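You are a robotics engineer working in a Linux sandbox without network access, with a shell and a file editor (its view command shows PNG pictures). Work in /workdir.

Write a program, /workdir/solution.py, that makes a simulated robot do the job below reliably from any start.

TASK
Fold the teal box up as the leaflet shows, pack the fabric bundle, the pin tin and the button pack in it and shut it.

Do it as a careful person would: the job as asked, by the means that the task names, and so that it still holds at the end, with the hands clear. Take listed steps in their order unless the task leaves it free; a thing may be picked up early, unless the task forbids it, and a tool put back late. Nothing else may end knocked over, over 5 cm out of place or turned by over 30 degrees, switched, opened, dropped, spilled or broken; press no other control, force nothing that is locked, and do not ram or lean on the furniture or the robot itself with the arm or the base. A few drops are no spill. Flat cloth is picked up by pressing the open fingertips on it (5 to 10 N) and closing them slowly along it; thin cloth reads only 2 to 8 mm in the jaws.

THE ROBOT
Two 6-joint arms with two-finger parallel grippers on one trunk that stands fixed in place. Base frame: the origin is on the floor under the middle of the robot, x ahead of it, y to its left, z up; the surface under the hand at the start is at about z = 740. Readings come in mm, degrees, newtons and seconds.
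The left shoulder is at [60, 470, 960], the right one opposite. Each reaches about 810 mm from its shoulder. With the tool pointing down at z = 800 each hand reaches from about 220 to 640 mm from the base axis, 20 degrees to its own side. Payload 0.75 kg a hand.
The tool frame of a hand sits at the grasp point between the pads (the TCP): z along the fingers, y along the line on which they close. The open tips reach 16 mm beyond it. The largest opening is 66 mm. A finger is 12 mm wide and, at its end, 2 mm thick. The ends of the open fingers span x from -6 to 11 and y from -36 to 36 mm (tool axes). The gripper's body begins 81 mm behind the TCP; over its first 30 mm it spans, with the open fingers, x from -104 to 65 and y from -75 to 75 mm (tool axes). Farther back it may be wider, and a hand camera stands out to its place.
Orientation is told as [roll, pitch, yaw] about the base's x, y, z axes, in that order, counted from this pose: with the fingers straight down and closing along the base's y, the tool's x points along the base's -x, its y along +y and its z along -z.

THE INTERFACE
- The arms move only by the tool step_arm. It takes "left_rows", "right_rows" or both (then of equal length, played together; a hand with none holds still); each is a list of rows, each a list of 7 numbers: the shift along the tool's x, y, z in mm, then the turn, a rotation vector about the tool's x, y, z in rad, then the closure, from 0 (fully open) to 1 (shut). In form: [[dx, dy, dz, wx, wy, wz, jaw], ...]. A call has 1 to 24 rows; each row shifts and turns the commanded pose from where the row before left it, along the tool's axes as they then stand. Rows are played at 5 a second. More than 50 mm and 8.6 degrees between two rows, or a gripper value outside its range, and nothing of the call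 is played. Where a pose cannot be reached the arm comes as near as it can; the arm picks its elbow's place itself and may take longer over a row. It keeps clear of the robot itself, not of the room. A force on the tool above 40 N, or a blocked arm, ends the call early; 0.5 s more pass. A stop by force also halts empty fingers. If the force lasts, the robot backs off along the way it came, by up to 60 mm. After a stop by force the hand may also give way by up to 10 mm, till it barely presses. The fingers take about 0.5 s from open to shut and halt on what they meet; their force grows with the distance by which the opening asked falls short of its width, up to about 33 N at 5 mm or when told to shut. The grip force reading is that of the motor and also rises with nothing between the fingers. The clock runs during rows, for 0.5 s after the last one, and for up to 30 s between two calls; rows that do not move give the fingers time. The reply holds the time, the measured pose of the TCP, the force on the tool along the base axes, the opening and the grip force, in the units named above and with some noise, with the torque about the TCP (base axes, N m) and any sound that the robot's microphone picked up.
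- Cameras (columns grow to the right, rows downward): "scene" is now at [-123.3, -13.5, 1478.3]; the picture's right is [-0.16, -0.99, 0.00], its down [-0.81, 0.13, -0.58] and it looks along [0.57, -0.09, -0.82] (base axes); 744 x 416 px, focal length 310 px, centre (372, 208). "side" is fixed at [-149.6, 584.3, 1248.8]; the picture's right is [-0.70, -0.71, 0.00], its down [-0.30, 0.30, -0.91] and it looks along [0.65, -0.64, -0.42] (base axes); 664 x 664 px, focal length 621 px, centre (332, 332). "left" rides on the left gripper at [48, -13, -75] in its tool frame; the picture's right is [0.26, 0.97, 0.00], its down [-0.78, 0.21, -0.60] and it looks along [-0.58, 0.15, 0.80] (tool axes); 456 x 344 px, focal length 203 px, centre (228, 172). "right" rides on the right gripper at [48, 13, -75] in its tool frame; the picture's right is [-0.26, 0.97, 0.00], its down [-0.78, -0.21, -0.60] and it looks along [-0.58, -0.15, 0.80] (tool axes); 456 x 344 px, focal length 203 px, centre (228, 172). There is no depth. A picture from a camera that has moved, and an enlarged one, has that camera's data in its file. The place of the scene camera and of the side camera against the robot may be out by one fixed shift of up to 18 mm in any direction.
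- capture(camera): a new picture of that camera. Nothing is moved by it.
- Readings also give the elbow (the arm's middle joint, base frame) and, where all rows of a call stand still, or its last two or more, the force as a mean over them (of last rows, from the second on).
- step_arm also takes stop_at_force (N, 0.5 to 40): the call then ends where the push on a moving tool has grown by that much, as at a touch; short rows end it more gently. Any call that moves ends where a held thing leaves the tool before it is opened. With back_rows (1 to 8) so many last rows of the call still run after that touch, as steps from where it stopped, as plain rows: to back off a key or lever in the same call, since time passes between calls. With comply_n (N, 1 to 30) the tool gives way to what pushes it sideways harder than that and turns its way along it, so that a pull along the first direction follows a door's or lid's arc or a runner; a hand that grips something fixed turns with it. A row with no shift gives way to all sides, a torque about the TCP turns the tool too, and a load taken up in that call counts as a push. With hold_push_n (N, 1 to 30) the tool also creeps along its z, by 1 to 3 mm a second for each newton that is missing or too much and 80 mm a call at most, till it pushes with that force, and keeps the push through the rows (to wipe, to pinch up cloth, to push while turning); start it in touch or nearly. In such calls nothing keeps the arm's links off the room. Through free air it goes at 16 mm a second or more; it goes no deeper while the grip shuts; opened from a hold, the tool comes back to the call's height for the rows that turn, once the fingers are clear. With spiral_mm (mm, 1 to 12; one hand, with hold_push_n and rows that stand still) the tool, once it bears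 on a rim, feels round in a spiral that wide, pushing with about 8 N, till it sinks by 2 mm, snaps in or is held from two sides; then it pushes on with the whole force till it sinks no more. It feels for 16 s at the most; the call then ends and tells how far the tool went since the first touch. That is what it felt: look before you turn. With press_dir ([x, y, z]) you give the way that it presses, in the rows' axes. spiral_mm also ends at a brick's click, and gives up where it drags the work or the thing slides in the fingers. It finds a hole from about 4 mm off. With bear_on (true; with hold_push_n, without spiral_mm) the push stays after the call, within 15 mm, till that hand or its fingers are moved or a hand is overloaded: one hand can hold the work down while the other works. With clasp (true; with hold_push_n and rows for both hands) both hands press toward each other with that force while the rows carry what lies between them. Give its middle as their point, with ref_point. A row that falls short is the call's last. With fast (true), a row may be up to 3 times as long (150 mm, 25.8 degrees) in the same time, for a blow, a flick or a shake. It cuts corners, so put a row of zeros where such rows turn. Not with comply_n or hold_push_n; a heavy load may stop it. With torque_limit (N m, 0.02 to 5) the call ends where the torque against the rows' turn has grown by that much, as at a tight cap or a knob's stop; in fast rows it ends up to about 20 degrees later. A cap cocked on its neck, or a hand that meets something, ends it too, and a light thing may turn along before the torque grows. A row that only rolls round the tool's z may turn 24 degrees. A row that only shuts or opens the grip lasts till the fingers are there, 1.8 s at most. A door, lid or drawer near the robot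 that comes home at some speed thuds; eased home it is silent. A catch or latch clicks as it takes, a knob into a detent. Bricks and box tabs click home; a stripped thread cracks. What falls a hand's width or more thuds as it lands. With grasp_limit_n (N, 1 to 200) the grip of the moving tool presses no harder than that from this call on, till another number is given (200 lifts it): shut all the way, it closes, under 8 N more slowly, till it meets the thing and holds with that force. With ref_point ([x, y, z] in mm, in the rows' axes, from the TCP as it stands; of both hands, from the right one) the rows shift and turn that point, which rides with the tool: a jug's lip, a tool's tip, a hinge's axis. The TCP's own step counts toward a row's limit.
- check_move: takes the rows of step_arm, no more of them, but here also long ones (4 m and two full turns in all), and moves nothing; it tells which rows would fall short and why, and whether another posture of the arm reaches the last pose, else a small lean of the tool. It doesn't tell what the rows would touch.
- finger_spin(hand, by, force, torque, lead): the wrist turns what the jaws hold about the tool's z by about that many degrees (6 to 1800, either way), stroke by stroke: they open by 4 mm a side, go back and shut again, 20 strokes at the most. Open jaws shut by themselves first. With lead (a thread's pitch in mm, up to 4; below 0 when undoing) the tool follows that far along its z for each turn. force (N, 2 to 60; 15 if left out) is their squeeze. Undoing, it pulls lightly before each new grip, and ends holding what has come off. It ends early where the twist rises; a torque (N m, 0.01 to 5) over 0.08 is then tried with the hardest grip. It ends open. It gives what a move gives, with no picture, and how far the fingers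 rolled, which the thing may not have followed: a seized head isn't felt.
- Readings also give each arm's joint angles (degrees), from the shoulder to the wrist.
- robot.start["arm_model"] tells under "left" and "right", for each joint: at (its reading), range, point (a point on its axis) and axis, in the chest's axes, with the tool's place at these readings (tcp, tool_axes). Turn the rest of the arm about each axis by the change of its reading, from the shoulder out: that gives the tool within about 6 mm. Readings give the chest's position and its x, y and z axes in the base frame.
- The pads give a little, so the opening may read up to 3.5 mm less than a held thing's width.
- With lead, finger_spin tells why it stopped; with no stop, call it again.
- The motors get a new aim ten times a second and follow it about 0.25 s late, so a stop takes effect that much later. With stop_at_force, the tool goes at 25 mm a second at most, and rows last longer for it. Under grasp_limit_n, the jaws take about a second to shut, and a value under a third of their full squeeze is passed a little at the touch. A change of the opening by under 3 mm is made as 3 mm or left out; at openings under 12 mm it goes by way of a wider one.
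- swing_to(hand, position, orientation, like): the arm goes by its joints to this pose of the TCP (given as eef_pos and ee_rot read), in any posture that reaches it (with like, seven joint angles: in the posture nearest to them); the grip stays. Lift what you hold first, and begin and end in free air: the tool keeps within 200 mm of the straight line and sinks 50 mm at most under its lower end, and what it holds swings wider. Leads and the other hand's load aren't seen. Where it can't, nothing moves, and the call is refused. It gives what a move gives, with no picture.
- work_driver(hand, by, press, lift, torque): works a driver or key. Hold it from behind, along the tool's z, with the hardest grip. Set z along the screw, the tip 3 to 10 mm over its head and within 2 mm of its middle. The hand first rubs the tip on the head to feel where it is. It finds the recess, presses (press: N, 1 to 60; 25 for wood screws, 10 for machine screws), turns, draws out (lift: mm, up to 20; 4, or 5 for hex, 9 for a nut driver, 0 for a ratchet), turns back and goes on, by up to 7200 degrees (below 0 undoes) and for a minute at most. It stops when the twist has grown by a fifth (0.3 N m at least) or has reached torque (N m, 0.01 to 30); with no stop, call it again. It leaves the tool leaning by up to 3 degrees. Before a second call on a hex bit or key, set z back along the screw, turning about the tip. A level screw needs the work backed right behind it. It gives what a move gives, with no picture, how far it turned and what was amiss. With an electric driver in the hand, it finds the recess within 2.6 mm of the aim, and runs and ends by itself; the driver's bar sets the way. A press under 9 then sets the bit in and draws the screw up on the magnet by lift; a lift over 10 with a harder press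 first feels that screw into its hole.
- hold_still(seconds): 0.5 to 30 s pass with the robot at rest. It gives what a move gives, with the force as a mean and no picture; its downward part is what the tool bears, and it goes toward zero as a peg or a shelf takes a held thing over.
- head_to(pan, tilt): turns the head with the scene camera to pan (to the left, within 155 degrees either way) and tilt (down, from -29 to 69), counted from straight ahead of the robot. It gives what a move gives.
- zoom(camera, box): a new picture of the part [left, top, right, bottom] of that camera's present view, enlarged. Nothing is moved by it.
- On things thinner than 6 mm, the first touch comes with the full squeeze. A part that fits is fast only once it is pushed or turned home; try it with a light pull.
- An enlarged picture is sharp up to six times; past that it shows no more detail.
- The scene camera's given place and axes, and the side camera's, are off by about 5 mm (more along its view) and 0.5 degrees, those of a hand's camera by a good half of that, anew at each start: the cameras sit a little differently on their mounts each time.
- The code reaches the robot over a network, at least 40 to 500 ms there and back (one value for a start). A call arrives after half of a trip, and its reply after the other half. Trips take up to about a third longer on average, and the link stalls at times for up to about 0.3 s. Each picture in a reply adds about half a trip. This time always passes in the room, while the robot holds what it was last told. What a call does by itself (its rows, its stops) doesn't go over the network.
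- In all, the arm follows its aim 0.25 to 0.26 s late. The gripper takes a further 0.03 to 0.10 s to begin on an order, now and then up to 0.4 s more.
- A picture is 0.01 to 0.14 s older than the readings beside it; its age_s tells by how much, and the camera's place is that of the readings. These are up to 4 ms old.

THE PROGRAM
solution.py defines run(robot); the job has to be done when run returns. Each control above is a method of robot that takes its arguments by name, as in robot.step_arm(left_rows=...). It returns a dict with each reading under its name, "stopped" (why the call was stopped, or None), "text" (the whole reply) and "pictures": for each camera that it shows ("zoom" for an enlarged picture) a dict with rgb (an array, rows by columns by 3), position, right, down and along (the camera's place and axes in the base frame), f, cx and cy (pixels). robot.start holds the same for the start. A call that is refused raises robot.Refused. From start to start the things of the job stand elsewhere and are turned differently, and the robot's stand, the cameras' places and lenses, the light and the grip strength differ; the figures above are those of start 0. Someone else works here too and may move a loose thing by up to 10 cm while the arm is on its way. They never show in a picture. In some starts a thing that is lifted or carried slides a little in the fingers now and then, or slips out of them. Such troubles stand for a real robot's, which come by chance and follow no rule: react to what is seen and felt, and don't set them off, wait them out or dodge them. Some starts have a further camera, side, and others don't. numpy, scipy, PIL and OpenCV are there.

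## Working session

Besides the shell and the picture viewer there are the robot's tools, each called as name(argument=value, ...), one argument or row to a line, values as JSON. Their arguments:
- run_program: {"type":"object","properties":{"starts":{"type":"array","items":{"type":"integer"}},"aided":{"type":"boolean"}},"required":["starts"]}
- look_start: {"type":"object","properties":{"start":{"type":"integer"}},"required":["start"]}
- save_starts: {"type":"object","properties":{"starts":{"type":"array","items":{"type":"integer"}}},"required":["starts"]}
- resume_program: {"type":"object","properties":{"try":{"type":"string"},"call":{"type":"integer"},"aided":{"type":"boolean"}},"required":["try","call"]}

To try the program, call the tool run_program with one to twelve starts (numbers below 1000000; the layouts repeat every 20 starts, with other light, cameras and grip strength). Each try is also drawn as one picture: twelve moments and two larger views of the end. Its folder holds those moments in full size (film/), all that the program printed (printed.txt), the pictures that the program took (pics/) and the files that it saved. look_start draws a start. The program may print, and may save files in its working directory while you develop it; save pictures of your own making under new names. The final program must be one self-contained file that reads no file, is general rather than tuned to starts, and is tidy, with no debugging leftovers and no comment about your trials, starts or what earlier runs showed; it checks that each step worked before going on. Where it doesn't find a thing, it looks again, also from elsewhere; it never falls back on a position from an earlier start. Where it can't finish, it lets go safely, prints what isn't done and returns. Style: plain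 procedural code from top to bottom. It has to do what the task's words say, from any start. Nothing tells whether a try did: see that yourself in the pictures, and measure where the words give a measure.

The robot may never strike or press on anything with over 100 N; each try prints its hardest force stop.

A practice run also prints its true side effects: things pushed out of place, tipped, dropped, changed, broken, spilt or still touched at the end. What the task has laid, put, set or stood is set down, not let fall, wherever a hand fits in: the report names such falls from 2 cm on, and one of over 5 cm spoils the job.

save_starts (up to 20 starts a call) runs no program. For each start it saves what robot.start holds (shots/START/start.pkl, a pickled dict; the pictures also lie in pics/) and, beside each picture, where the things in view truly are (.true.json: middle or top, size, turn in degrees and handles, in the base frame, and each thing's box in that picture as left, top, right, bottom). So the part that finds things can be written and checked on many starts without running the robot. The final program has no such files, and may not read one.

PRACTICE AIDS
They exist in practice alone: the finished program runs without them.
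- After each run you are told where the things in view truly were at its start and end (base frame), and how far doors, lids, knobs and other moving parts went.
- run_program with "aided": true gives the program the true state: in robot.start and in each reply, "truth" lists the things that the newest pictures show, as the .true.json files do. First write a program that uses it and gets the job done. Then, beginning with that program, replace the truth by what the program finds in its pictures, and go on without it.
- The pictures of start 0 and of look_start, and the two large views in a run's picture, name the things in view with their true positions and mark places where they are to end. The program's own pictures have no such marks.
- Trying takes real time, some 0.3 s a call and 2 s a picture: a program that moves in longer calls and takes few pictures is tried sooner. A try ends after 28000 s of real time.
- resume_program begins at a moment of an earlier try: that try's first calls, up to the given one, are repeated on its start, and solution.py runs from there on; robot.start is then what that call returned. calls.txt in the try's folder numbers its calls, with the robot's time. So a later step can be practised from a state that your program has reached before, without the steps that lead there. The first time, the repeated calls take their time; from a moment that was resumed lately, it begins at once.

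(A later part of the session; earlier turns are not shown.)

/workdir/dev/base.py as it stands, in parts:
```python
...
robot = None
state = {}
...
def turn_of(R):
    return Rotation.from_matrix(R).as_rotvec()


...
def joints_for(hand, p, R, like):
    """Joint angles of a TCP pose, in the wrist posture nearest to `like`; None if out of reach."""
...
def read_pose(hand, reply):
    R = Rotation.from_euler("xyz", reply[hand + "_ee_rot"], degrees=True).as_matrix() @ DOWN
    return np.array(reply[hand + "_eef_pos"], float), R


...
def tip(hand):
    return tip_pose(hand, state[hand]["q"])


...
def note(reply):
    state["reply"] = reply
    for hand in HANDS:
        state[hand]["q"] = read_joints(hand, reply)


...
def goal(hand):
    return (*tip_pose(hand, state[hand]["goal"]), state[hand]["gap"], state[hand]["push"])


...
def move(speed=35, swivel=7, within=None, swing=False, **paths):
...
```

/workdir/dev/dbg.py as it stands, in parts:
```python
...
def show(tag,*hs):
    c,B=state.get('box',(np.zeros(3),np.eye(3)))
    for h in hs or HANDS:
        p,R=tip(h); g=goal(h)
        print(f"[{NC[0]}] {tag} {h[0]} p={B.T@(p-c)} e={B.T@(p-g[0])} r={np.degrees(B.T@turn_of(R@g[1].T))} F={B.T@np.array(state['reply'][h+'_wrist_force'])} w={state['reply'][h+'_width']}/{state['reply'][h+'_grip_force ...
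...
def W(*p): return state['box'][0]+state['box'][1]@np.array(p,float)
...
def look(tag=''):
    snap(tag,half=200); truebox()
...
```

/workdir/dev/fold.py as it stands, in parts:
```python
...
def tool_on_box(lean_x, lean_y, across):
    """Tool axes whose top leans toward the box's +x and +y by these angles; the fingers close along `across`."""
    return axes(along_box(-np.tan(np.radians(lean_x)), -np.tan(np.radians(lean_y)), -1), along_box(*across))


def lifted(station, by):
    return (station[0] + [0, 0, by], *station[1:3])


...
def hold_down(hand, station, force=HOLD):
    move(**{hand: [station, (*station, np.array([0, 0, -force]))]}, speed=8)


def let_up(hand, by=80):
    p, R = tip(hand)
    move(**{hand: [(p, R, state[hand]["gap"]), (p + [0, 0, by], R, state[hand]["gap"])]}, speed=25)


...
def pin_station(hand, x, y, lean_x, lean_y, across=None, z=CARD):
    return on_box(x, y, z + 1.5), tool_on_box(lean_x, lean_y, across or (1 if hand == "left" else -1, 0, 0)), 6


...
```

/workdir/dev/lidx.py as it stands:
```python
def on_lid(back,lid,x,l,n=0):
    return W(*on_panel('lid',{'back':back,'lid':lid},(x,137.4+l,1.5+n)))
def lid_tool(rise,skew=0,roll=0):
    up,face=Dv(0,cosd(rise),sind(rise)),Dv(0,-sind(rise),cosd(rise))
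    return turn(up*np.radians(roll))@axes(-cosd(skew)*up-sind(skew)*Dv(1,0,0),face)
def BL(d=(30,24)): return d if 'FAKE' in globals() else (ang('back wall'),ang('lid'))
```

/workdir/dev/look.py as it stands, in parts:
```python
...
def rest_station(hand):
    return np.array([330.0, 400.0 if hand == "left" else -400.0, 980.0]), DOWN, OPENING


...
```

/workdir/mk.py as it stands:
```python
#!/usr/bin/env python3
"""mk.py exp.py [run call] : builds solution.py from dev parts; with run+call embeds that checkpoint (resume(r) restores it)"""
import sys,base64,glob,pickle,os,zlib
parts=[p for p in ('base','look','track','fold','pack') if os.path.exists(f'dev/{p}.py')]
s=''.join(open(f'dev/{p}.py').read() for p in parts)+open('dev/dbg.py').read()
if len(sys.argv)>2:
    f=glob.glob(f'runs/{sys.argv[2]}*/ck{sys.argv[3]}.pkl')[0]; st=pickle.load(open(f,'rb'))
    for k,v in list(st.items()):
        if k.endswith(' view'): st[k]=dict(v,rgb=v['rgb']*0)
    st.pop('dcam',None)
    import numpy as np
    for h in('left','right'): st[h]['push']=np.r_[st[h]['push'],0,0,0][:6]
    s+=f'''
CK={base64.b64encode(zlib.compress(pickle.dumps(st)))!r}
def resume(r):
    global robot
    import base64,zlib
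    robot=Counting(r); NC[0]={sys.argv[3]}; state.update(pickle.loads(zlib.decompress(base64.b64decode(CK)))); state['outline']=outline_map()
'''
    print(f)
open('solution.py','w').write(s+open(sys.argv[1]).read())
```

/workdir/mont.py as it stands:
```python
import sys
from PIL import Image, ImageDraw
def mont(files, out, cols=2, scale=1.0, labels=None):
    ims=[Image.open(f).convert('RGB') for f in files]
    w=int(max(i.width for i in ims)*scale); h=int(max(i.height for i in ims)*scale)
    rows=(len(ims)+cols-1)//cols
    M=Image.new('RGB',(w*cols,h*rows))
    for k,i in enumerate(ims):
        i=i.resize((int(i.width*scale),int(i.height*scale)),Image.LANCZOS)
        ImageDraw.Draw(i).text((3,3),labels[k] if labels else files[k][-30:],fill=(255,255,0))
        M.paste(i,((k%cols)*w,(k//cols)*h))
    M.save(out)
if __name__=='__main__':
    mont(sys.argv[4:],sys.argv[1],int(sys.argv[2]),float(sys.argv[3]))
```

resume_program(
  try="044_start7",
  call=479,
  aided=true,
)

```text
start 7: the program ran to its end; ended at 940 s after 49 calls; force stops 0; side effects: kit box lid is still touched; picture: runs/045_start7/film.png
truly, at the start (base frame, mm): teal box middle [336.0, -103.0, 741.0], turned -126.0 degrees; fabric bundle middle [247.0, 299.0, 749.0], turned 159.0 degrees; teal box inside top [337.0, -104.0, 743.0], turned -126.0 degrees; pin tin middle [349.0, 299.0, 749.0], turned 171.0 degrees; button pack middle [464.0, 263.0, 749.0], turned 75.0 degrees; teal box front wall middle [245.0, -37.0, 741.0], turned to -0.0 degrees (shut 90.0, open 0.0); teal box left front ear middle [308.0, 50.0, 741.0], turned to -0.0 degrees (shut 90.0, open 0.0); teal box wall top middle [222.0, -20.0, 741.0], turned to -0.0 degrees (shut 90.0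, open 0.0); teal box inner wall middle [199.0, -3.0, 741.0], turned to -0.0 degrees (shut 90.0, open 0.0); teal box left side middle [399.0, -17.0, 741.0], turned to -0.0 degrees (shut 90.0, open 0.0); teal box right front ear middle [182.0, -123.0, 741.0], turned to -0.0 degrees (shut 90.0, open 0.0); teal box right side middle [272.0, -190.0, 741.0], turned to -0.0 degrees (shut 90.0, open 0.0); teal box back wall middle [426.0, -169.0, 741.0], turned to -0.0 degrees (shut 90.0, open 0.0); teal box left back ear middle [489.0, -83.0, 741.0], turned to 0.0 degrees (shut 90.0, open 0.0); thread cone middle [595.0, 615.0, 771.0], turned -90.0 degrees; teal box right back ear middle [362.0, -255.0, 741.0], turned to 0.0 degrees (shut 90.0, open 0.0)
truly, at the end (base frame, mm): teal box middle [412.0, 21.0, 741.0], turned 165.0 degrees; fabric bundle middle [247.0, 299.0, 749.0], turned 159.0 degrees; teal box inside top [412.0, 20.0, 743.0], turned 165.0 degrees; pin tin middle [349.0, 299.0, 749.0], turned 171.0 degrees; button pack middle [464.0, 263.0, 749.0], turned 75.0 degrees; teal box lid middle [393.0, -52.0, 859.0], turned to 55.2 degrees (shut 90.0, open 0.0); teal box lid flap middle [407.0, 2.0, 936.0], turned to 55.1 degrees (shut 90.0, open 0.0); teal box left lid wing middle [474.0, -54.0, 854.0], turned to 84.5 degrees (shut 90.0, open 0.0); teal box back wall middle [387.0, -75.0, 764.0], turned to 60.5 degrees (shut 90.0, open 0.0); teal box right lid wing middle [323.0, -14.0, 854.0], turned to 88.4 degrees (shut 90.0, open 0.0); teal box left back ear middle [442.0, -74.0, 768.0], turned to 87.2 degrees (shut 90.0, open 0.0); teal box right back ear middle [339.0, -47.0, 768.0], turned to 87.2 degrees (shut 90.0, open 0.0); teal box left side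 middle [492.0, 0.0, 767.0], turned to 88.8 degrees (shut 90.0, open 0.0); teal box right side middle [333.0, 43.0, 767.0], turned to 88.8 degrees (shut 90.0, open 0.0); teal box wall top middle [434.0, 102.0, 793.0], turned to 81.5 degrees (shut 90.0, open 0.0); teal box inner wall middle [433.0, 98.0, 768.0], turned to 97.6 degrees (shut 90.0, open 0.0)
truly, parts that move: teal box front wall turns from 90 (shut) to 0 (open) degrees: -0 at the start, -0 to 90.4 on the way, 89.5 at the end; teal box left front ear turns from 90 (shut) to 0 (open) degrees: -0 at the start, -0 to 90.7 on the way, 89.6 at the end; teal box wall top turns from 90 (shut) to 0 (open) degrees: -0 at the start, -0 to 81.5 on the way, 81.5 at the end; teal box inner wall turns from 90 (shut) to 0 (open) degrees: -0 at the start, -0 to 98.8 on the way, 97.6 at the end; teal box left side turns from 90 (shut) to 0 (open) degrees: -0 at the start, -0 to 88.8 on the way, 88.8 at the end; teal box right front ear turns from 90 (shut) to 0 (open) degrees: -0 at the start, -0 to -0 on the way, -0 at the end; teal box right side turns from 90 (shut) to 0 (open) degrees: -0 at the start, -0 to 88.8 on the way, 88.8 at the end; teal box back wall turns from 90 (shut) to 0 (open) degrees: -0 at the start, -0 to 90.5 on the way, 60.5 at the end
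w=63.8/0.1
[499] : box [408.0, 14.0, 741.0] y167.0 t0 WT=82 FW=90 BW=87 IW=98 LFE=90 RBE=89 LBE=89 L=37 RLW=88 LLW=84 RS=89
[500] phi48 r p=[ 2.3 68.8 62.9] e=[ 2.3 -2.9 -0.3] r=[-0.2 -0.1 -0.3] F=[ 1.2  2.7 -6.1] w=63.8/0.0
[501] : box [408.0, 14.0, 741.0] y167.0 t0 WT=82 FW=90 IW=98 BW=89 LFE=90 RBE=90 L=44 LBE=90 RLW=88 LF=68 LLW=84
[502] phi38 r p=[ 2.1 65.4 60.8] e=[ 2.1 -2.6  0.2] r=[-0.2 -0.4 -0.2] F=[ 0.7  4.6 -5.8] w=63.8/0.0
[503] : box [408.0, 14.0, 741.0] y167.0 t0 WT=82 FW=90 IW=98 BW=90 LFE=90 RBE=90 L=51 LBE=90 LF=68 RLW=88 LLW=86
[504] phi28 r p=[ 1.1 61.3 57.9] e=[ 1.1 -3.4  0.6] r=[-0.4 -0.5 -0.4] F=[ 0.6  3.  -4.2] w=63.8/0.0
[505] : box [408.0, 14.0, 741.0] y167.0 t0 WT=82 FW=90 IW=98 BW=90 LF=68 LFE=90 L=61 RBE=90 LBE=90 RLW=88 LLW=87
[506] : box [408.0, 14.0, 741.0] y167.0 t0 WT=82 FW=90 IW=98 BW=90 LF=68 LFE=90 L=61 RBE=90 LBE=90 RLW=88 LLW=87
CHECKPOINT 506
[512] free: box [409.0, 19.0, 741.0] y167.0 t0 LF=68 BW=90 LBE=90 RBE=90 L=58 WT=82 LLW=87 IW=98 FW=90 RLW=88 LFE=90
[513] in l p=[-12.1 -60.9 114.3] e=[-12.1   8.3  25.5] r=[4.  2.9 0.7] F=[ 13.  -15.5   6.4] w=0.0/25.7
[513] in r p=[-2.8 63.5 55. ] e=[-2.8  0.  -0.8] r=[-0.  -0.4 -1. ] F=[ 4.8 18.   9.9] w=64.0/0.3
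[514] : box [414.0, 20.0, 746.0] y165.0 t3 LF=68 BW=86 L=76 WT=82 LBE=89 RBE=89 IW=98 FW=90 LFE=90 LLW=87 RLW=88
[515] down l p=[-14.  -67.   88.8] e=[-14.    8.   27.5] r=[4.  3.2 1.1] F=[ -3.5 -12.    5.3] w=0.0/25.8
[515] down r p=[-3.6 61.8 50.6] e=[-3.6  1.2 -1.2] r=[-0.1 -0.4 -1.2] F=[ 8.2 24.6 10. ] w=64.8/3.0
[516] : box [415.0, 19.0, 749.0] y165.0 t5 LF=56 WT=82 BW=87 IW=98 FW=90 L=86 LBE=89 RBE=89 LFE=90 LLW=88 RLW=88
   snd [] {}
CHECKPOINT 516
[518] left off: box [412.0, 22.0, 741.0] y165.0 t0 BW=89 L=84 LBE=90 RBE=90 LF=55 WT=82 LLW=88 RLW=88 LS=89 IW=98 RS=89
[520] press l p=[-12.1 -46.9  97.3] e=[-12.1  13.1  39.3] r=[4.  4.5 0.6] F=[-4.3  0.5  3.8] w=0.0/25.7
[521] : box [412.0, 22.0, 741.0] y165.0 t0 BW=89 L=84 LBE=90 LF=55 WT=82 RBE=90 IW=98 FW=90 LFE=90 LLW=88 RLW=88
   snd [] {}
[522] press l p=[ -8.4 -55.9  77.5] e=[-8.4  4.1 22.5] r=[ 1.1  3.9 -1.1] F=[-2.6  2.   4. ] w=0.0/25.4
[523] : box [412.0, 22.0, 741.0] y165.0 t0 BW=89 LF=55 WT=82 L=84 LBE=90 IW=98 RBE=90 FW=90 LFE=90 LLW=88 RLW=88
   snd [] {}
[526] free: box [412.0, 21.0, 742.0] y165.0 t0 L=55 LF=55 LLW=84 BW=60 RLW=88 LBE=87 RBE=87 LS=89 RS=89 WT=82 IW=98
[528] wait: box [412.0, 21.0, 741.0] y165.0 t0 L=55 LF=55 LLW=84 BW=60 RLW=88 LBE=87 RBE=87 LS=89 RS=89 WT=82 IW=98
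CHECKPOINT 528
```

```bash
cd /workdir; head -14 runs/045_start7/printed.txt | cut -c1-150; tail -28 runs/045_start7/calls.txt | cut -c1-170| head -14; python3 mont.py /tmp/m.png 2 0.8 $(ls runs/045_start7/pics/*zoom.png | tail -10 | head -8)
```

```text
[484] : box [404.0, 13.0, 741.0] y167.0 t0 LBE=82 RBE=82 LLW=84 L=26 RLW=88 BW=26 LS=89 RS=89 LF=68 WT=80 IW=99
[495] 45: box [405.0, 12.0, 741.0] y167.0 t0 WT=80 L=35 FW=90 IW=99 LFE=91 BW=44 LLW=84 RLW=88 LBE=85 RBE=85 LF=68
[496] 90 l p=[ -1.2 -83.1  55.5] e=[-1.2  7.4 11.5] r=[ 0.7  1.3 -0.4] F=[11.3 -5.4 11.2] w=0.0/25.3
[496] 90 r p=[ 1.6 88.4 37.8] e=[ 1.6 -0.6 -2.2] r=[ 0.5 -0.3  0.1] F=[ 5.9 11.   5.6] w=0.0/25.5
[497] : box [405.0, 12.0, 741.0] y167.0 t0 WT=80 BW=90 FW=90 IW=99 RBE=90 LBE=90 LFE=91 L=33 RLW=88 LS=89 LLW=84
[498] phi60 r p=[ 3.1 74.7 62.2] e=[ 3.1 -1.5 -3.4] r=[ 0.3 -0.2  0.3] F=[6.3 6.5 4.7] w=63.8/0.1
[499] : box [408.0, 14.0, 741.0] y167.0 t0 WT=82 FW=90 BW=87 IW=98 LFE=90 RBE=89 LBE=89 L=37 RLW=88 LLW=84 RS=89
[500] phi48 r p=[ 2.3 68.8 62.9] e=[ 2.3 -2.9 -0.3] r=[-0.2 -0.1 -0.3] F=[ 1.2  2.7 -6.1] w=63.8/0.0
[501] : box [408.0, 14.0, 741.0] y167.0 t0 WT=82 FW=90 IW=98 BW=89 LFE=90 RBE=90 L=44 LBE=90 RLW=88 LF=68 LLW=84
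[502] phi38 r p=[ 2.1 65.4 60.8] e=[ 2.1 -2.6  0.2] r=[-0.2 -0.4 -0.2] F=[ 0.7  4.6 -5.8] w=63.8/0.0
[503] : box [408.0, 14.0, 741.0] y167.0 t0 WT=82 FW=90 IW=98 BW=90 LFE=90 RBE=90 L=51 LBE=90 LF=68 RLW=88 LLW=86
[504] phi28 r p=[ 1.1 61.3 57.9] e=[ 1.1 -3.4  0.6] r=[-0.4 -0.5 -0.4] F=[ 0.6  3.  -4.2] w=63.8/0.0
[505] : box [408.0, 14.0, 741.0] y167.0 t0 WT=82 FW=90 IW=98 BW=90 LF=68 LFE=90 L=61 RBE=90 LBE=90 RLW=88 LLW=87
[506] : box [408.0, 14.0, 741.0] y167.0 t0 WT=82 FW=90 IW=98 BW=90 LF=68 LFE=90 L=61 RBE=90 LBE=90 RLW=88 LLW=87
501 893.9 s zoom
502 895.3 s step_arm
503 895.4 s zoom
504 896.6 s step_arm
505 896.7 s zoom
506 896.8 s zoom
507 899.0 s step_arm
508 900.0 s step_arm
509 901.0 s step_arm
510 902.0 s step_arm
511 903.0 s step_arm
512 903.1 s zoom
513 906.1 s step_arm
514 906.2 s zoom
```

View /tmp/m.png

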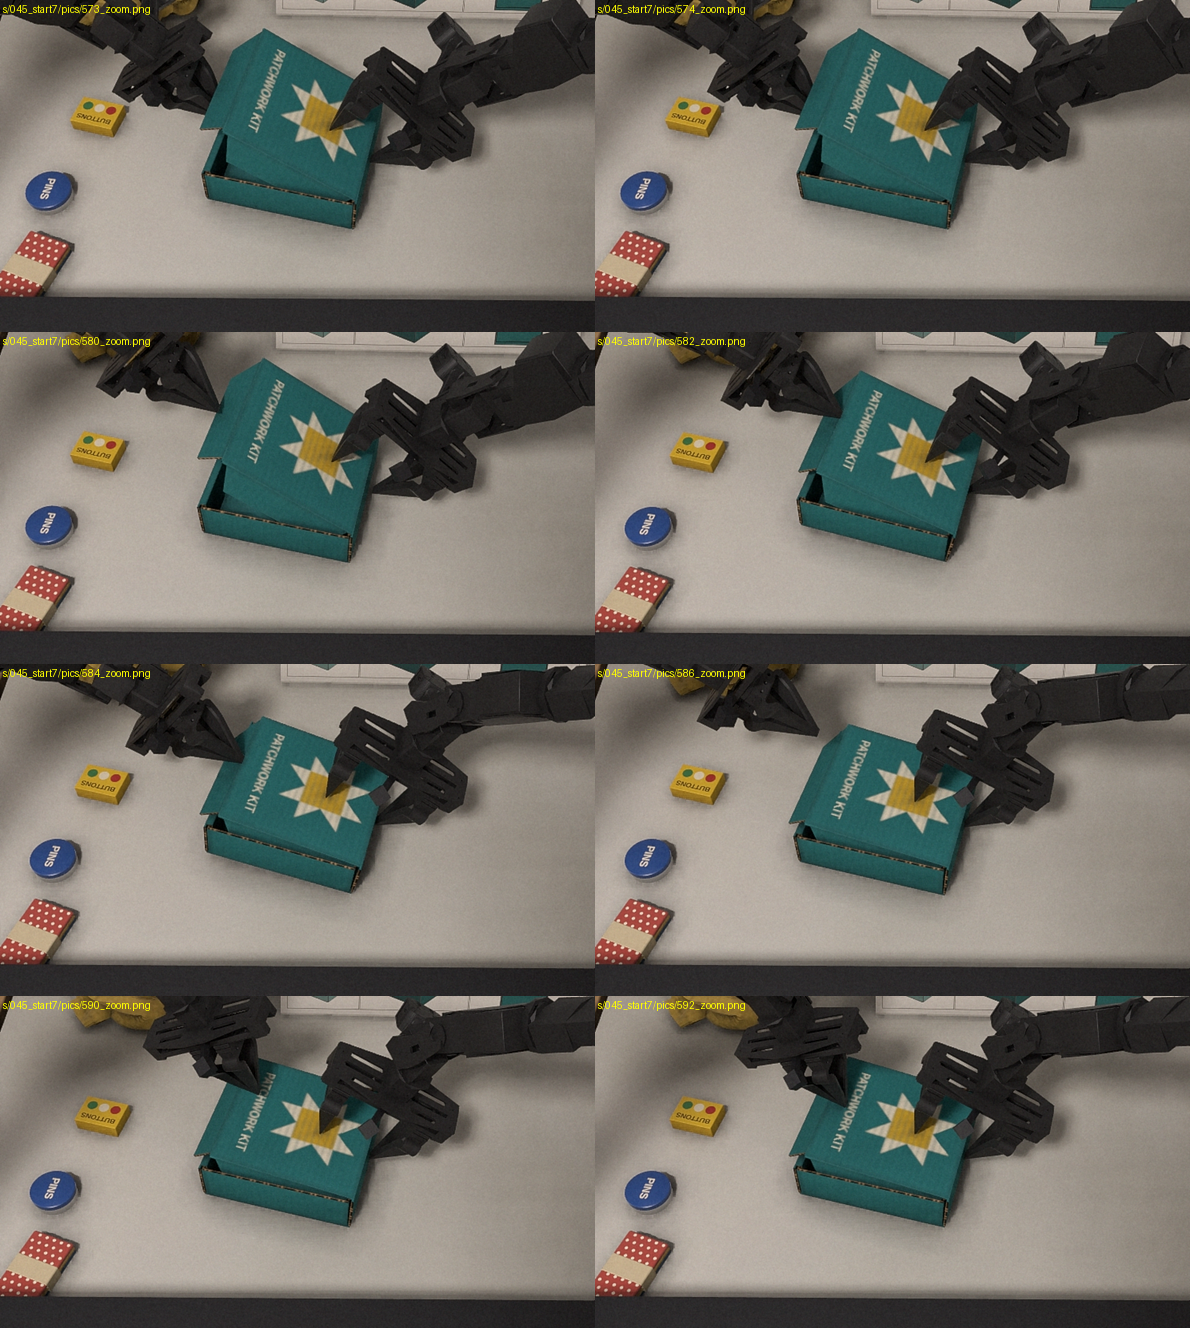

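```bash
cd /workdir; cat dev/lidx.py > dev/e32.py; cat >> dev/e32.py <<'EOF'
def dbgq(h):
    a=state[h]; aim=joints_for(h,*a['aim'],a['q'])
    print('   q',np.degrees(a['q']),'goal-q',np.degrees(a['goal']-a['q']),'aim-q',np.degrees(aim-a['q']),'trim',np.degrees(a['trim']),state['reply']['text'][:0])
def run(r):
    resume(r); print(np.degrees(state['left']['lag'])); show('0','left'); dbgq('left')
    move(right=(goal('right')[0]+[0,0,30],*goal('right')[1:3])); move(right=rest_station('right'),swing=True,speed=45)
    let_up('left',80); look(); show('up','left'); dbgq('left')
    Rl=tool_on_box(0,-45,(0,-1,0))
    move(left=(W(0,-115,95),Rl,0),swing=True); show('swing','left'); dbgq('left'); print(state['reply']['text'][:600])
    move(left=[(W(0,-100,44),Rl,0)],speed=15); show('low','left'); dbgq('left')
EOF
python3 mk.py dev/e32.py 044_start7 479
```

```text
runs/044_start7/ck479.pkl
```

resume_program(
  try="044_start7",
  call=479,
  aided=true,
)

```text
start 7: the program ran to its end; ended at 874 s after 7 calls; force stops 0; side effects: none; picture: runs/046_start7/film.png
truly, at the start (base frame, mm): teal box middle [336.0, -103.0, 741.0], turned -126.0 degrees; fabric bundle middle [247.0, 299.0, 749.0], turned 159.0 degrees; teal box inside top [337.0, -104.0, 743.0], turned -126.0 degrees; pin tin middle [349.0, 299.0, 749.0], turned 171.0 degrees; button pack middle [464.0, 263.0, 749.0], turned 75.0 degrees; teal box front wall middle [245.0, -37.0, 741.0], turned to -0.0 degrees (shut 90.0, open 0.0); teal box left front ear middle [308.0, 50.0, 741.0], turned to -0.0 degrees (shut 90.0, open 0.0); teal box wall top middle [222.0, -20.0, 741.0], turned to -0.0 degrees (shut 90.0, open 0.0); teal box inner wall middle [199.0, -3.0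, 741.0], turned to -0.0 degrees (shut 90.0, open 0.0); teal box left side middle [399.0, -17.0, 741.0], turned to -0.0 degrees (shut 90.0, open 0.0); teal box right front ear middle [182.0, -123.0, 741.0], turned to -0.0 degrees (shut 90.0, open 0.0); teal box right side middle [272.0, -190.0, 741.0], turned to -0.0 degrees (shut 90.0, open 0.0); teal box back wall middle [426.0, -169.0, 741.0], turned to -0.0 degrees (shut 90.0, open 0.0); teal box left back ear middle [489.0, -83.0, 741.0], turned to 0.0 degrees (shut 90.0, open 0.0); thread cone middle [595.0, 615.0, 771.0], turned -90.0 degrees; teal box right back ear middle [362.0, -255.0, 741.0], turned to 0.0 degrees (shut 90.0, open 0.0)
truly, at the end (base frame, mm): teal box middle [404.0, 13.0, 741.0], turned 167.0 degrees; fabric bundle middle [247.0, 299.0, 749.0], turned 159.0 degrees; teal box inside top [404.0, 11.0, 743.0], turned 167.0 degrees; pin tin middle [349.0, 299.0, 749.0], turned 171.0 degrees; button pack middle [464.0, 263.0, 749.0], turned 75.0 degrees; teal box wall top middle [423.0, 94.0, 793.0], turned to 80.3 degrees (shut 90.0, open 0.0); teal box inner wall middle [422.0, 90.0, 768.0], turned to 98.8 degrees (shut 90.0, open 0.0); teal box front wall middle [424.0, 97.0, 767.0], turned to 89.5 degrees (shut 90.0, open 0.0); teal box left front ear middle [474.0, 82.0, 768.0], turned to 89.9 degrees (shut 90.0, open 0.0); teal box left side middle [484.0, -5.0, 767.0], turned to 88.6 degrees (shut 90.0, open 0.0); teal box right side middle [324.0, 31.0, 767.0], turned to 88.6 degrees (shut 90.0, open 0.0); teal box left back ear middle [437.0, -84.0, 768.0], turned to 81.6 degrees (shut 90.0, open 0.0); teal box right back ear middle [332.0, -60.0, 768.0], turned to 82.0 degrees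 (shut 90.0, open 0.0); teal box lid flap middle [355.0, -206.0, 909.0], turned to 67.8 degrees (shut 90.0, open 0.0); teal box back wall middle [380.0, -94.0, 753.0], turned to 25.7 degrees (shut 90.0, open 0.0); teal box left lid wing middle [443.0, -171.0, 842.0], turned to 84.5 degrees (shut 90.0, open 0.0)
truly, parts that move: teal box front wall turns from 90 (shut) to 0 (open) degrees: -0 at the start, -0 to 89.5 on the way, 89.5 at the end; teal box left front ear turns from 90 (shut) to 0 (open) degrees: -0 at the start, -0 to 89.9 on the way, 89.9 at the end; teal box wall top turns from 90 (shut) to 0 (open) degrees: -0 at the start, -0 to 80.3 on the way, 80.3 at the end; teal box inner wall turns from 90 (shut) to 0 (open) degrees: -0 at the start, -0 to 98.8 on the way, 98.8 at the end; teal box left side turns from 90 (shut) to 0 (open) degrees: -0 at the start, -0 to 88.6 on the way, 88.6 at the end; teal box right front ear turns from 90 (shut) to 0 (open) degrees: -0 at the start, -0 to -0 on the way, -0 at the end; teal box right side turns from 90 (shut) to 0 (open) degrees: -0 at the start, -0 to 88.6 on the way, 88.6 at the end; teal box back wall turns from 90 (shut) to 0 (open) degrees: -0 at the start, -0 to 25.7 on the way, 25.7 at the end
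[[ 0.2  0.9  0.1 -0.3  0.5  0. ]
 [-0.2 -1.4 -0.5 -0.1  0.1  0. ]]
[479] 0 l p=[-3.7 54.4  6.8] e=[-2.6  2.1  2.3] r=[-2.1  2.  -1.6] F=[ 3.6  1.6 27.4] w=66.0/0.1
   q [ -49.8   53.7   66.4  -26.8   45.3 -108.6] goal-q [ 0.9 -0.2  1.6 -4.2 -0.5  1.8] aim-q [1.3 7.6 3.3 4.  0.7 1.8] trim [ 0.2  3.9 -0.  -0.   0.  -0. ] 
[484] : box [404.0, 13.0, 741.0] y167.0 t0 LBE=82 RBE=82 L=26 LLW=84 RLW=88 BW=26 LS=89 RS=89 LF=68 WT=80 IW=99
[484] up l p=[-10.2  65.2 143.6] e=[-8.4 15.7 56.6] r=[ 5.1  4.9 -0.1] F=[-3.3  3.6 -5.9] w=66.0/0.0
   q [ -50.1   41.    64.9  -25.3   51.8 -112.6] goal-q [ 0.4  4.8  0.3  1.9  1.8 -1.1] aim-q [ 0.2  3.2 -0.3  1.5  2.3 -1.1] trim [ 0.  0. -0. -0.  0. -0.] 
[485] swing l p=[  -8.8 -102.3  139.7] e=[-8.8 12.7 44.7] r=[5.2 4.5 0.6] F=[-12.1   2.5  -4.7] w=0.0/26.0
   q [-26.   30.1  94.9 -61.5  56.3  27.8] goal-q [ 0.1  4.  -0.4  5.4 -0.6 -3.2] aim-q [ 0.3  2.7 -0.3  5.3 -0.  -3.1] trim [ 0.  0. -0. -0.  0. -0.] 
time: 872.9
left_eef_pos: [438.9, 122.5, 889.0]
left_ee_rot: [-49.7, -6.0, -13.9]
left_wrist_force: [11.2, -5.2, -4.7]
left_ft_torque: [0.11, -0.08, 0.08]
left_width: 0.0
left_grip_force: 26.0
left_joint angles: [26.0, 30.1, 0.0, 94.8, 61.4, 56.5, -27.7]
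left_elbow: [242.0, 380.9, 1190.2]
right_eef_pos: [333.4, -402.2, 994.5]
right_ee_rot: [0.7, 1.1, -0.7]
right_wrist_force: [11.2, 3.1, 3.3]
right_ft_torque: [-0.09, 0.21, 0.02]
right_width: 66.0
right_grip_force: 0.0
right_joint angles: [13.3, -12.5, 0.0, 116.2, 0.9, 77.1, 13.7]
right_elbow: [54.1, -471.1, 1265.9]
left joints allow a turn abou
[486] low l p=[ -9.1 -81.9  87.3] e=[-9.1 18.1 43.3] r=[5.2 4.1 0.5] F=[10.2 -3.7  3.3] w=0.0/26.3
   q [-28.5  37.2  94.1 -66.2  52.2  33.3] goal-q [ 0.7  3.9 -0.5  5.7 -0.7 -3.3] aim-q [ 0.5  4.8 -1.   5.6 -0.6 -3.2] trim [ 0.  0. -0. -0.  0. -0.]
```

```bash
cd /workdir; cat dev/lidx.py > dev/e32.py; cat >> dev/e32.py <<'EOF'
def lead(tag,h='left'):
    a=state[h]; p,R=read_pose(h,state['reply'])
    print(tag,'lead',a['aim'][0]-p,round(np.linalg.norm(a['aim'][0]-p),1),np.degrees(np.linalg.norm(turn_of(R.T@a['aim'][1]))).round(1),'F',state['reply'][h+'_wrist_force'],state['reply']['stopped'],[k for k in state['reply'] if k not in K0])
def run(r):
    global K0
    resume(r); look(); K0=set(state['reply'])
    p,R=tip('left')
    move(left=[(p,R,0),(p,R,36),(p,R,36),(p+[0,0,70],R,36)],grasp_limit_n=200,speed=20)
    pin=pin_station('left',0,35,0,-28)
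    move(left=lifted(pin,75),swing=True); lead('free')
    move(left=lifted(pin,8),within=2); lead('free')
    for F in(12,16,19,22,25):
        hold_down('left',pin,F); lead(F); move(left=goal('left')); lead(' again')
        if F in(16,22):
            move(right=lifted(goal('right'),3)); note(robot.hold_still(seconds=10)); lead(' other'); move(left=goal('left')); lead(' again')
        let_up('left',20); lead(' up')
EOF
python3 mk.py dev/e32.py 040_start7 364
```

```text
runs/040_start7/ck364.pkl
```

resume_program(
  try="040_start7",
  call=364,
)

```text
start 7: the program crashed; ended at 677 s after 2 calls; force stops 0; side effects: kit box front is still touched; kit box inner is still touched; picture: runs/047_start7/film.png
truly, at the start (base frame, mm): teal box middle [336.0, -103.0, 741.0], turned -126.0 degrees; fabric bundle middle [247.0, 299.0, 749.0], turned 159.0 degrees; teal box inside top [337.0, -104.0, 743.0], turned -126.0 degrees; pin tin middle [349.0, 299.0, 749.0], turned 171.0 degrees; button pack middle [464.0, 263.0, 749.0], turned 75.0 degrees; teal box front wall middle [245.0, -37.0, 741.0], turned to -0.0 degrees (shut 90.0, open 0.0); teal box left front ear middle [308.0, 50.0, 741.0], turned to -0.0 degrees (shut 90.0, open 0.0); teal box wall top middle [222.0, -20.0, 741.0], turned to -0.0 degrees (shut 90.0, open 0.0); teal box inner wall middle [199.0, -3.0, 741.0], turned to -0.0 degrees (shut 90.0, open 0.0); teal box left side middle [399.0, -17.0, 741.0], turned to -0.0 degrees (shut 90.0, open 0.0); teal box right front ear middle [182.0, -123.0, 741.0], turned to -0.0 degrees (shut 90.0, open 0.0); teal box right side middle [272.0, -190.0, 741.0], turned to -0.0 degrees (shut 90.0, open 0.0); teal box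 back wall middle [426.0, -169.0, 741.0], turned to -0.0 degrees (shut 90.0, open 0.0); teal box left back ear middle [489.0, -83.0, 741.0], turned to 0.0 degrees (shut 90.0, open 0.0); thread cone middle [595.0, 615.0, 771.0], turned -90.0 degrees; teal box right back ear middle [362.0, -255.0, 741.0], turned to 0.0 degrees (shut 90.0, open 0.0)
truly, at the end (base frame, mm): teal box middle [400.0, 15.0, 741.0], turned -178.0 degrees; fabric bundle middle [247.0, 299.0, 749.0], turned 159.0 degrees; teal box inside top [400.0, 13.0, 743.0], turned -178.0 degrees; pin tin middle [349.0, 299.0, 749.0], turned 171.0 degrees; button pack middle [464.0, 263.0, 749.0], turned 75.0 degrees; teal box inner wall middle [396.0, 95.0, 768.0], turned to 99.7 degrees (shut 90.0, open 0.0); teal box front wall middle [396.0, 101.0, 767.0], turned to 89.7 degrees (shut 90.0, open 0.0); teal box wall top middle [396.0, 98.0, 793.0], turned to 80.7 degrees (shut 90.0, open 0.0); teal box lid flap middle [413.0, -293.0, 815.0], turned to 1.2 degrees (shut 90.0, open 0.0); teal box left side middle [482.0, 18.0, 767.0], turned to 88.8 degrees (shut 90.0, open 0.0); teal box right side middle [318.0, 11.0, 767.0], turned to 89.3 degrees (shut 90.0, open 0.0); teal box left back ear middle [457.0, -70.0, 768.0], turned to 81.6 degrees (shut 90.0, open 0.0); teal box right back ear middle [350.0, -75.0, 767.0], turned to 82.0 degrees (shut 90.0, open 0.0); teal box lid middle [409.0, -198.0, 776.0], turned to 17.7 degrees (shut 90.0, open 0.0); teal box back wall middle [405.0, -97.0, 743.0], turned to 4.3 degrees (shut 90.0, open 0.0); teal box left lid wing middle [506.0, -197.0, 778.0], turned to 1.1 degrees (shut 90.0, open 0.0)
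truly, parts that move: teal box front wall turns from 90 (shut) to 0 (open) degrees: -0 at the start, -0 to 89.7 on the way, 89.7 at the end; teal box left front ear turns from 90 (shut) to 0 (open) degrees: -0 at the start, -0 to -0 on the way, -0 at the end; teal box wall top turns from 90 (shut) to 0 (open) degrees: -0 at the start, -0 to 80.7 on the way, 80.7 at the end; teal box inner wall turns from 90 (shut) to 0 (open) degrees: -0 at the start, -0 to 99.7 on the way, 99.7 at the end; teal box left side turns from 90 (shut) to 0 (open) degrees: -0 at the start, -0 to 88.8 on the way, 88.8 at the end; teal box right front ear turns from 90 (shut) to 0 (open) degrees: -0 at the start, -0 to -0 on the way, -0 at the end; teal box right side turns from 90 (shut) to 0 (open) degrees: -0 at the start, -0 to 89.3 on the way, 89.3 at the end; teal box back wall turns from 90 (shut) to 0 (open) degrees: -0 at the start, -0 to 4.3 on the way, 4.3 at the end
[366] :
Traceback (most recent call last):
  File "solution.py", line 860, in run
    resume(r); look(); K0=set(state['reply'])
               ~~~~^^
  File "solution.py", line 840, in look
    snap(tag,half=200); truebox()
                        ~~~~~~~^^
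  File "solution.py", line 821, in truebox
    t=TRUE['teal box']; state['box']=(np.array([*t['centre'][:2],740.]),rz(np.radians(t['yaw'])))
      ~~~~^^^^^^^^^^^^
KeyError: 'teal box'
```

resume_program(
  try="040_start7",
  call=364,
  aided=true,
)

```text
start 7: the program ran to its end; ended at 737 s after 28 calls; force stops 0; side effects: none; picture: runs/048_start7/film.png
truly, at the start (base frame, mm): teal box middle [336.0, -103.0, 741.0], turned -126.0 degrees; fabric bundle middle [247.0, 299.0, 749.0], turned 159.0 degrees; teal box inside top [337.0, -104.0, 743.0], turned -126.0 degrees; pin tin middle [349.0, 299.0, 749.0], turned 171.0 degrees; button pack middle [464.0, 263.0, 749.0], turned 75.0 degrees; teal box front wall middle [245.0, -37.0, 741.0], turned to -0.0 degrees (shut 90.0, open 0.0); teal box left front ear middle [308.0, 50.0, 741.0], turned to -0.0 degrees (shut 90.0, open 0.0); teal box wall top middle [222.0, -20.0, 741.0], turned to -0.0 degrees (shut 90.0, open 0.0); teal box inner wall middle [199.0, -3.0, 741.0], turned to -0.0 degrees (shut 90.0, open 0.0); teal box left side middle [399.0, -17.0, 741.0], turned to -0.0 degrees (shut 90.0, open 0.0); teal box right front ear middle [182.0, -123.0, 741.0], turned to -0.0 degrees (shut 90.0, open 0.0); teal box right side middle [272.0, -190.0, 741.0], turned to -0.0 degrees (shut 90.0, open 0.0); teal box back wall middle [426.0, -169.0, 741.0], turned to -0.0 degrees (shut 90.0, open 0.0); teal box left back ear middle [489.0, -83.0, 741.0], turned to 0.0 degrees (shut 90.0, open 0.0); thread cone middle [595.0, 615.0, 771.0], turned -90.0 degrees; teal box right back ear middle [362.0, -255.0, 741.0], turned to 0.0 degrees (shut 90.0, open 0.0)
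truly, at the end (base frame, mm): teal box middle [399.0, 25.0, 741.0], turned -178.0 degrees; fabric bundle middle [247.0, 299.0, 749.0], turned 159.0 degrees; teal box inside top [399.0, 24.0, 743.0], turned -178.0 degrees; pin tin middle [349.0, 299.0, 749.0], turned 171.0 degrees; button pack middle [464.0, 263.0, 749.0], turned 75.0 degrees; teal box right back ear middle [349.0, -64.0, 767.0], turned to 81.9 degrees (shut 90.0, open 0.0); teal box left back ear middle [456.0, -60.0, 768.0], turned to 81.5 degrees (shut 90.0, open 0.0); teal box back wall middle [404.0, -87.0, 743.0], turned to 4.4 degrees (shut 90.0, open 0.0); teal box right side middle [317.0, 22.0, 767.0], turned to 89.3 degrees (shut 90.0, open 0.0); teal box left side middle [481.0, 29.0, 767.0], turned to 88.8 degrees (shut 90.0, open 0.0); teal box lid flap middle [411.0, -281.0, 818.0], turned to 1.2 degrees (shut 90.0, open 0.0); teal box inner wall middle [396.0, 105.0, 768.0], turned to 98.8 degrees (shut 90.0, open 0.0); teal box wall top middle [396.0, 109.0, 793.0], turned to 80.3 degrees (shut 90.0, open 0.0); teal box front wall middle [396.0, 112.0, 767.0], turned to 89.5 degrees (shut 90.0, open 0.0); teal box lid middle [407.0, -187.0, 777.0], turned to 18.7 degrees (shut 90.0, open 0.0); teal box right lid wing middle [311.0, -194.0, 779.0], turned to 1.1 degrees (shut 90.0, open 0.0)
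truly, parts that move: teal box front wall turns from 90 (shut) to 0 (open) degrees: -0 at the start, -0 to 89.7 on the way, 89.5 at the end; teal box left front ear turns from 90 (shut) to 0 (open) degrees: -0 at the start, -0 to -0 on the way, -0 at the end; teal box wall top turns from 90 (shut) to 0 (open) degrees: -0 at the start, -0 to 80.7 on the way, 80.3 at the end; teal box inner wall turns from 90 (shut) to 0 (open) degrees: -0 at the start, -0 to 99.7 on the way, 98.8 at the end; teal box left side turns from 90 (shut) to 0 (open) degrees: -0 at the start, -0 to 88.8 on the way, 88.8 at the end; teal box right front ear turns from 90 (shut) to 0 (open) degrees: -0 at the start, -0 to -0 on the way, -0 at the end; teal box right side turns from 90 (shut) to 0 (open) degrees: -0 at the start, -0 to 89.3 on the way, 89.3 at the end; teal box back wall turns from 90 (shut) to 0 (open) degrees: -0 at the start, -0 to 4.4 on the way, 4.4 at the end
] None ["left joints allow a turn about the tool's z of"]
12 lead [ -7.1  15.2 -29.1] 33.6 4.0 F [-2.5, -1.7, 14.6] None ["left joints allow a turn about the tool's z of"]
 again lead [ -7.1  14.9 -29.1] 33.5 3.8 F [-4.0, 0.4, 14.5] None ['left_mean force', 'right_mean force', "left joints allow a turn about the tool's z of"]
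 up lead [ 1.3 -4.5 13. ] 13.8 1.3 F [10.6, -11.4, -5.3] None ["left joints allow a turn about the tool's z of"]
16 lead [-11.7  24.9 -42.2] 50.4 6.0 F [7.4, -14.9, 17.9] None ["left joints allow a turn about the tool's z of"]
 again lead [-11.7  24.8 -42.2] 50.3 5.9 F [8.2, -14.6, 18.6] None ['left_mean force', 'right_mean force', "left joints allow a turn about the tool's z of"]
 other lead [-11.7  24.4 -42.2] 50.1 5.9 F [8.0, -13.6, 19.6] None ['left_mean force', 'right_mean force']
 again lead [-11.7  24.4 -42.2] 50.1 5.9 F [7.9, -13.3, 20.0] None ['left_mean force', 'right_mean force', "left joints allow a turn about the tool's z of"]
 up lead [ 0.4 -3.3 13.5] 13.9 0.6 F [10.3, -10.9, -6.5] None ["left joints allow a turn about the tool's z of"]
19 lead [-11.   26.  -47.4] 55.1 6.4 F [-1.5, -6.5, 21.4] None ["left joints allow a turn about the tool's z of"]
 again lead [-11.   25.9 -47.4] 55.1 6.4 F [-2.0, -6.0, 22.5] None ['left_mean force', 'right_mean force', "left joints allow a turn about the tool's z of"]
 up lead [ 0.2 -2.7 12.8] 13.0 0.6 F [9.9, -11.5, -5.3] None ["left joints allow a turn about the tool's z of"]
22 lead [-11.2  29.2 -49.4] 58.5 6.8 F [5.3, -15.1, 22.8] None ["left joints allow a turn about the tool's z of"]
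 again lead [-11.2  29.1 -49.4] 58.4 6.8 F [5.1, -12.6, 23.4] None ['left_mean force', 'right_mean force', "left joints allow a turn about the tool's z of"]
 other lead [-11.4  28.7 -49.4] 58.3 6.7 F [3.6, -10.9, 25.1] None ['left_mean force', 'right_mean force']
 again lead [-11.5  28.7 -49.4] 58.3 6.7 F [4.5, -11.5, 24.8] None ['left_mean force', 'right_mean force', "left joints allow a turn about the tool's z of"]
 up lead [ 0.8 -4.  14.7] 15.3 0.9 F [6.5, -6.9, -5.5] None ["left joints allow a turn about the tool's z of"]
25 lead [-16.7  36.  -57.9] 70.2 8.4 F [7.6, -18.2, 26.5] None ["left joints allow a turn about the tool's z of"]
 again lead [-16.6  35.8 -57.9] 70.1 8.3 F [7.3, -16.1, 26.3] None ['left_mean force', 'right_mean force', "left joints allow a turn about the tool's z of"]
 up lead [ 1.2 -3.6 14.6] 15.1 1.0 F [3.5, -3.1, -5.3] None ["left joints allow a turn about the tool's z of"]
```

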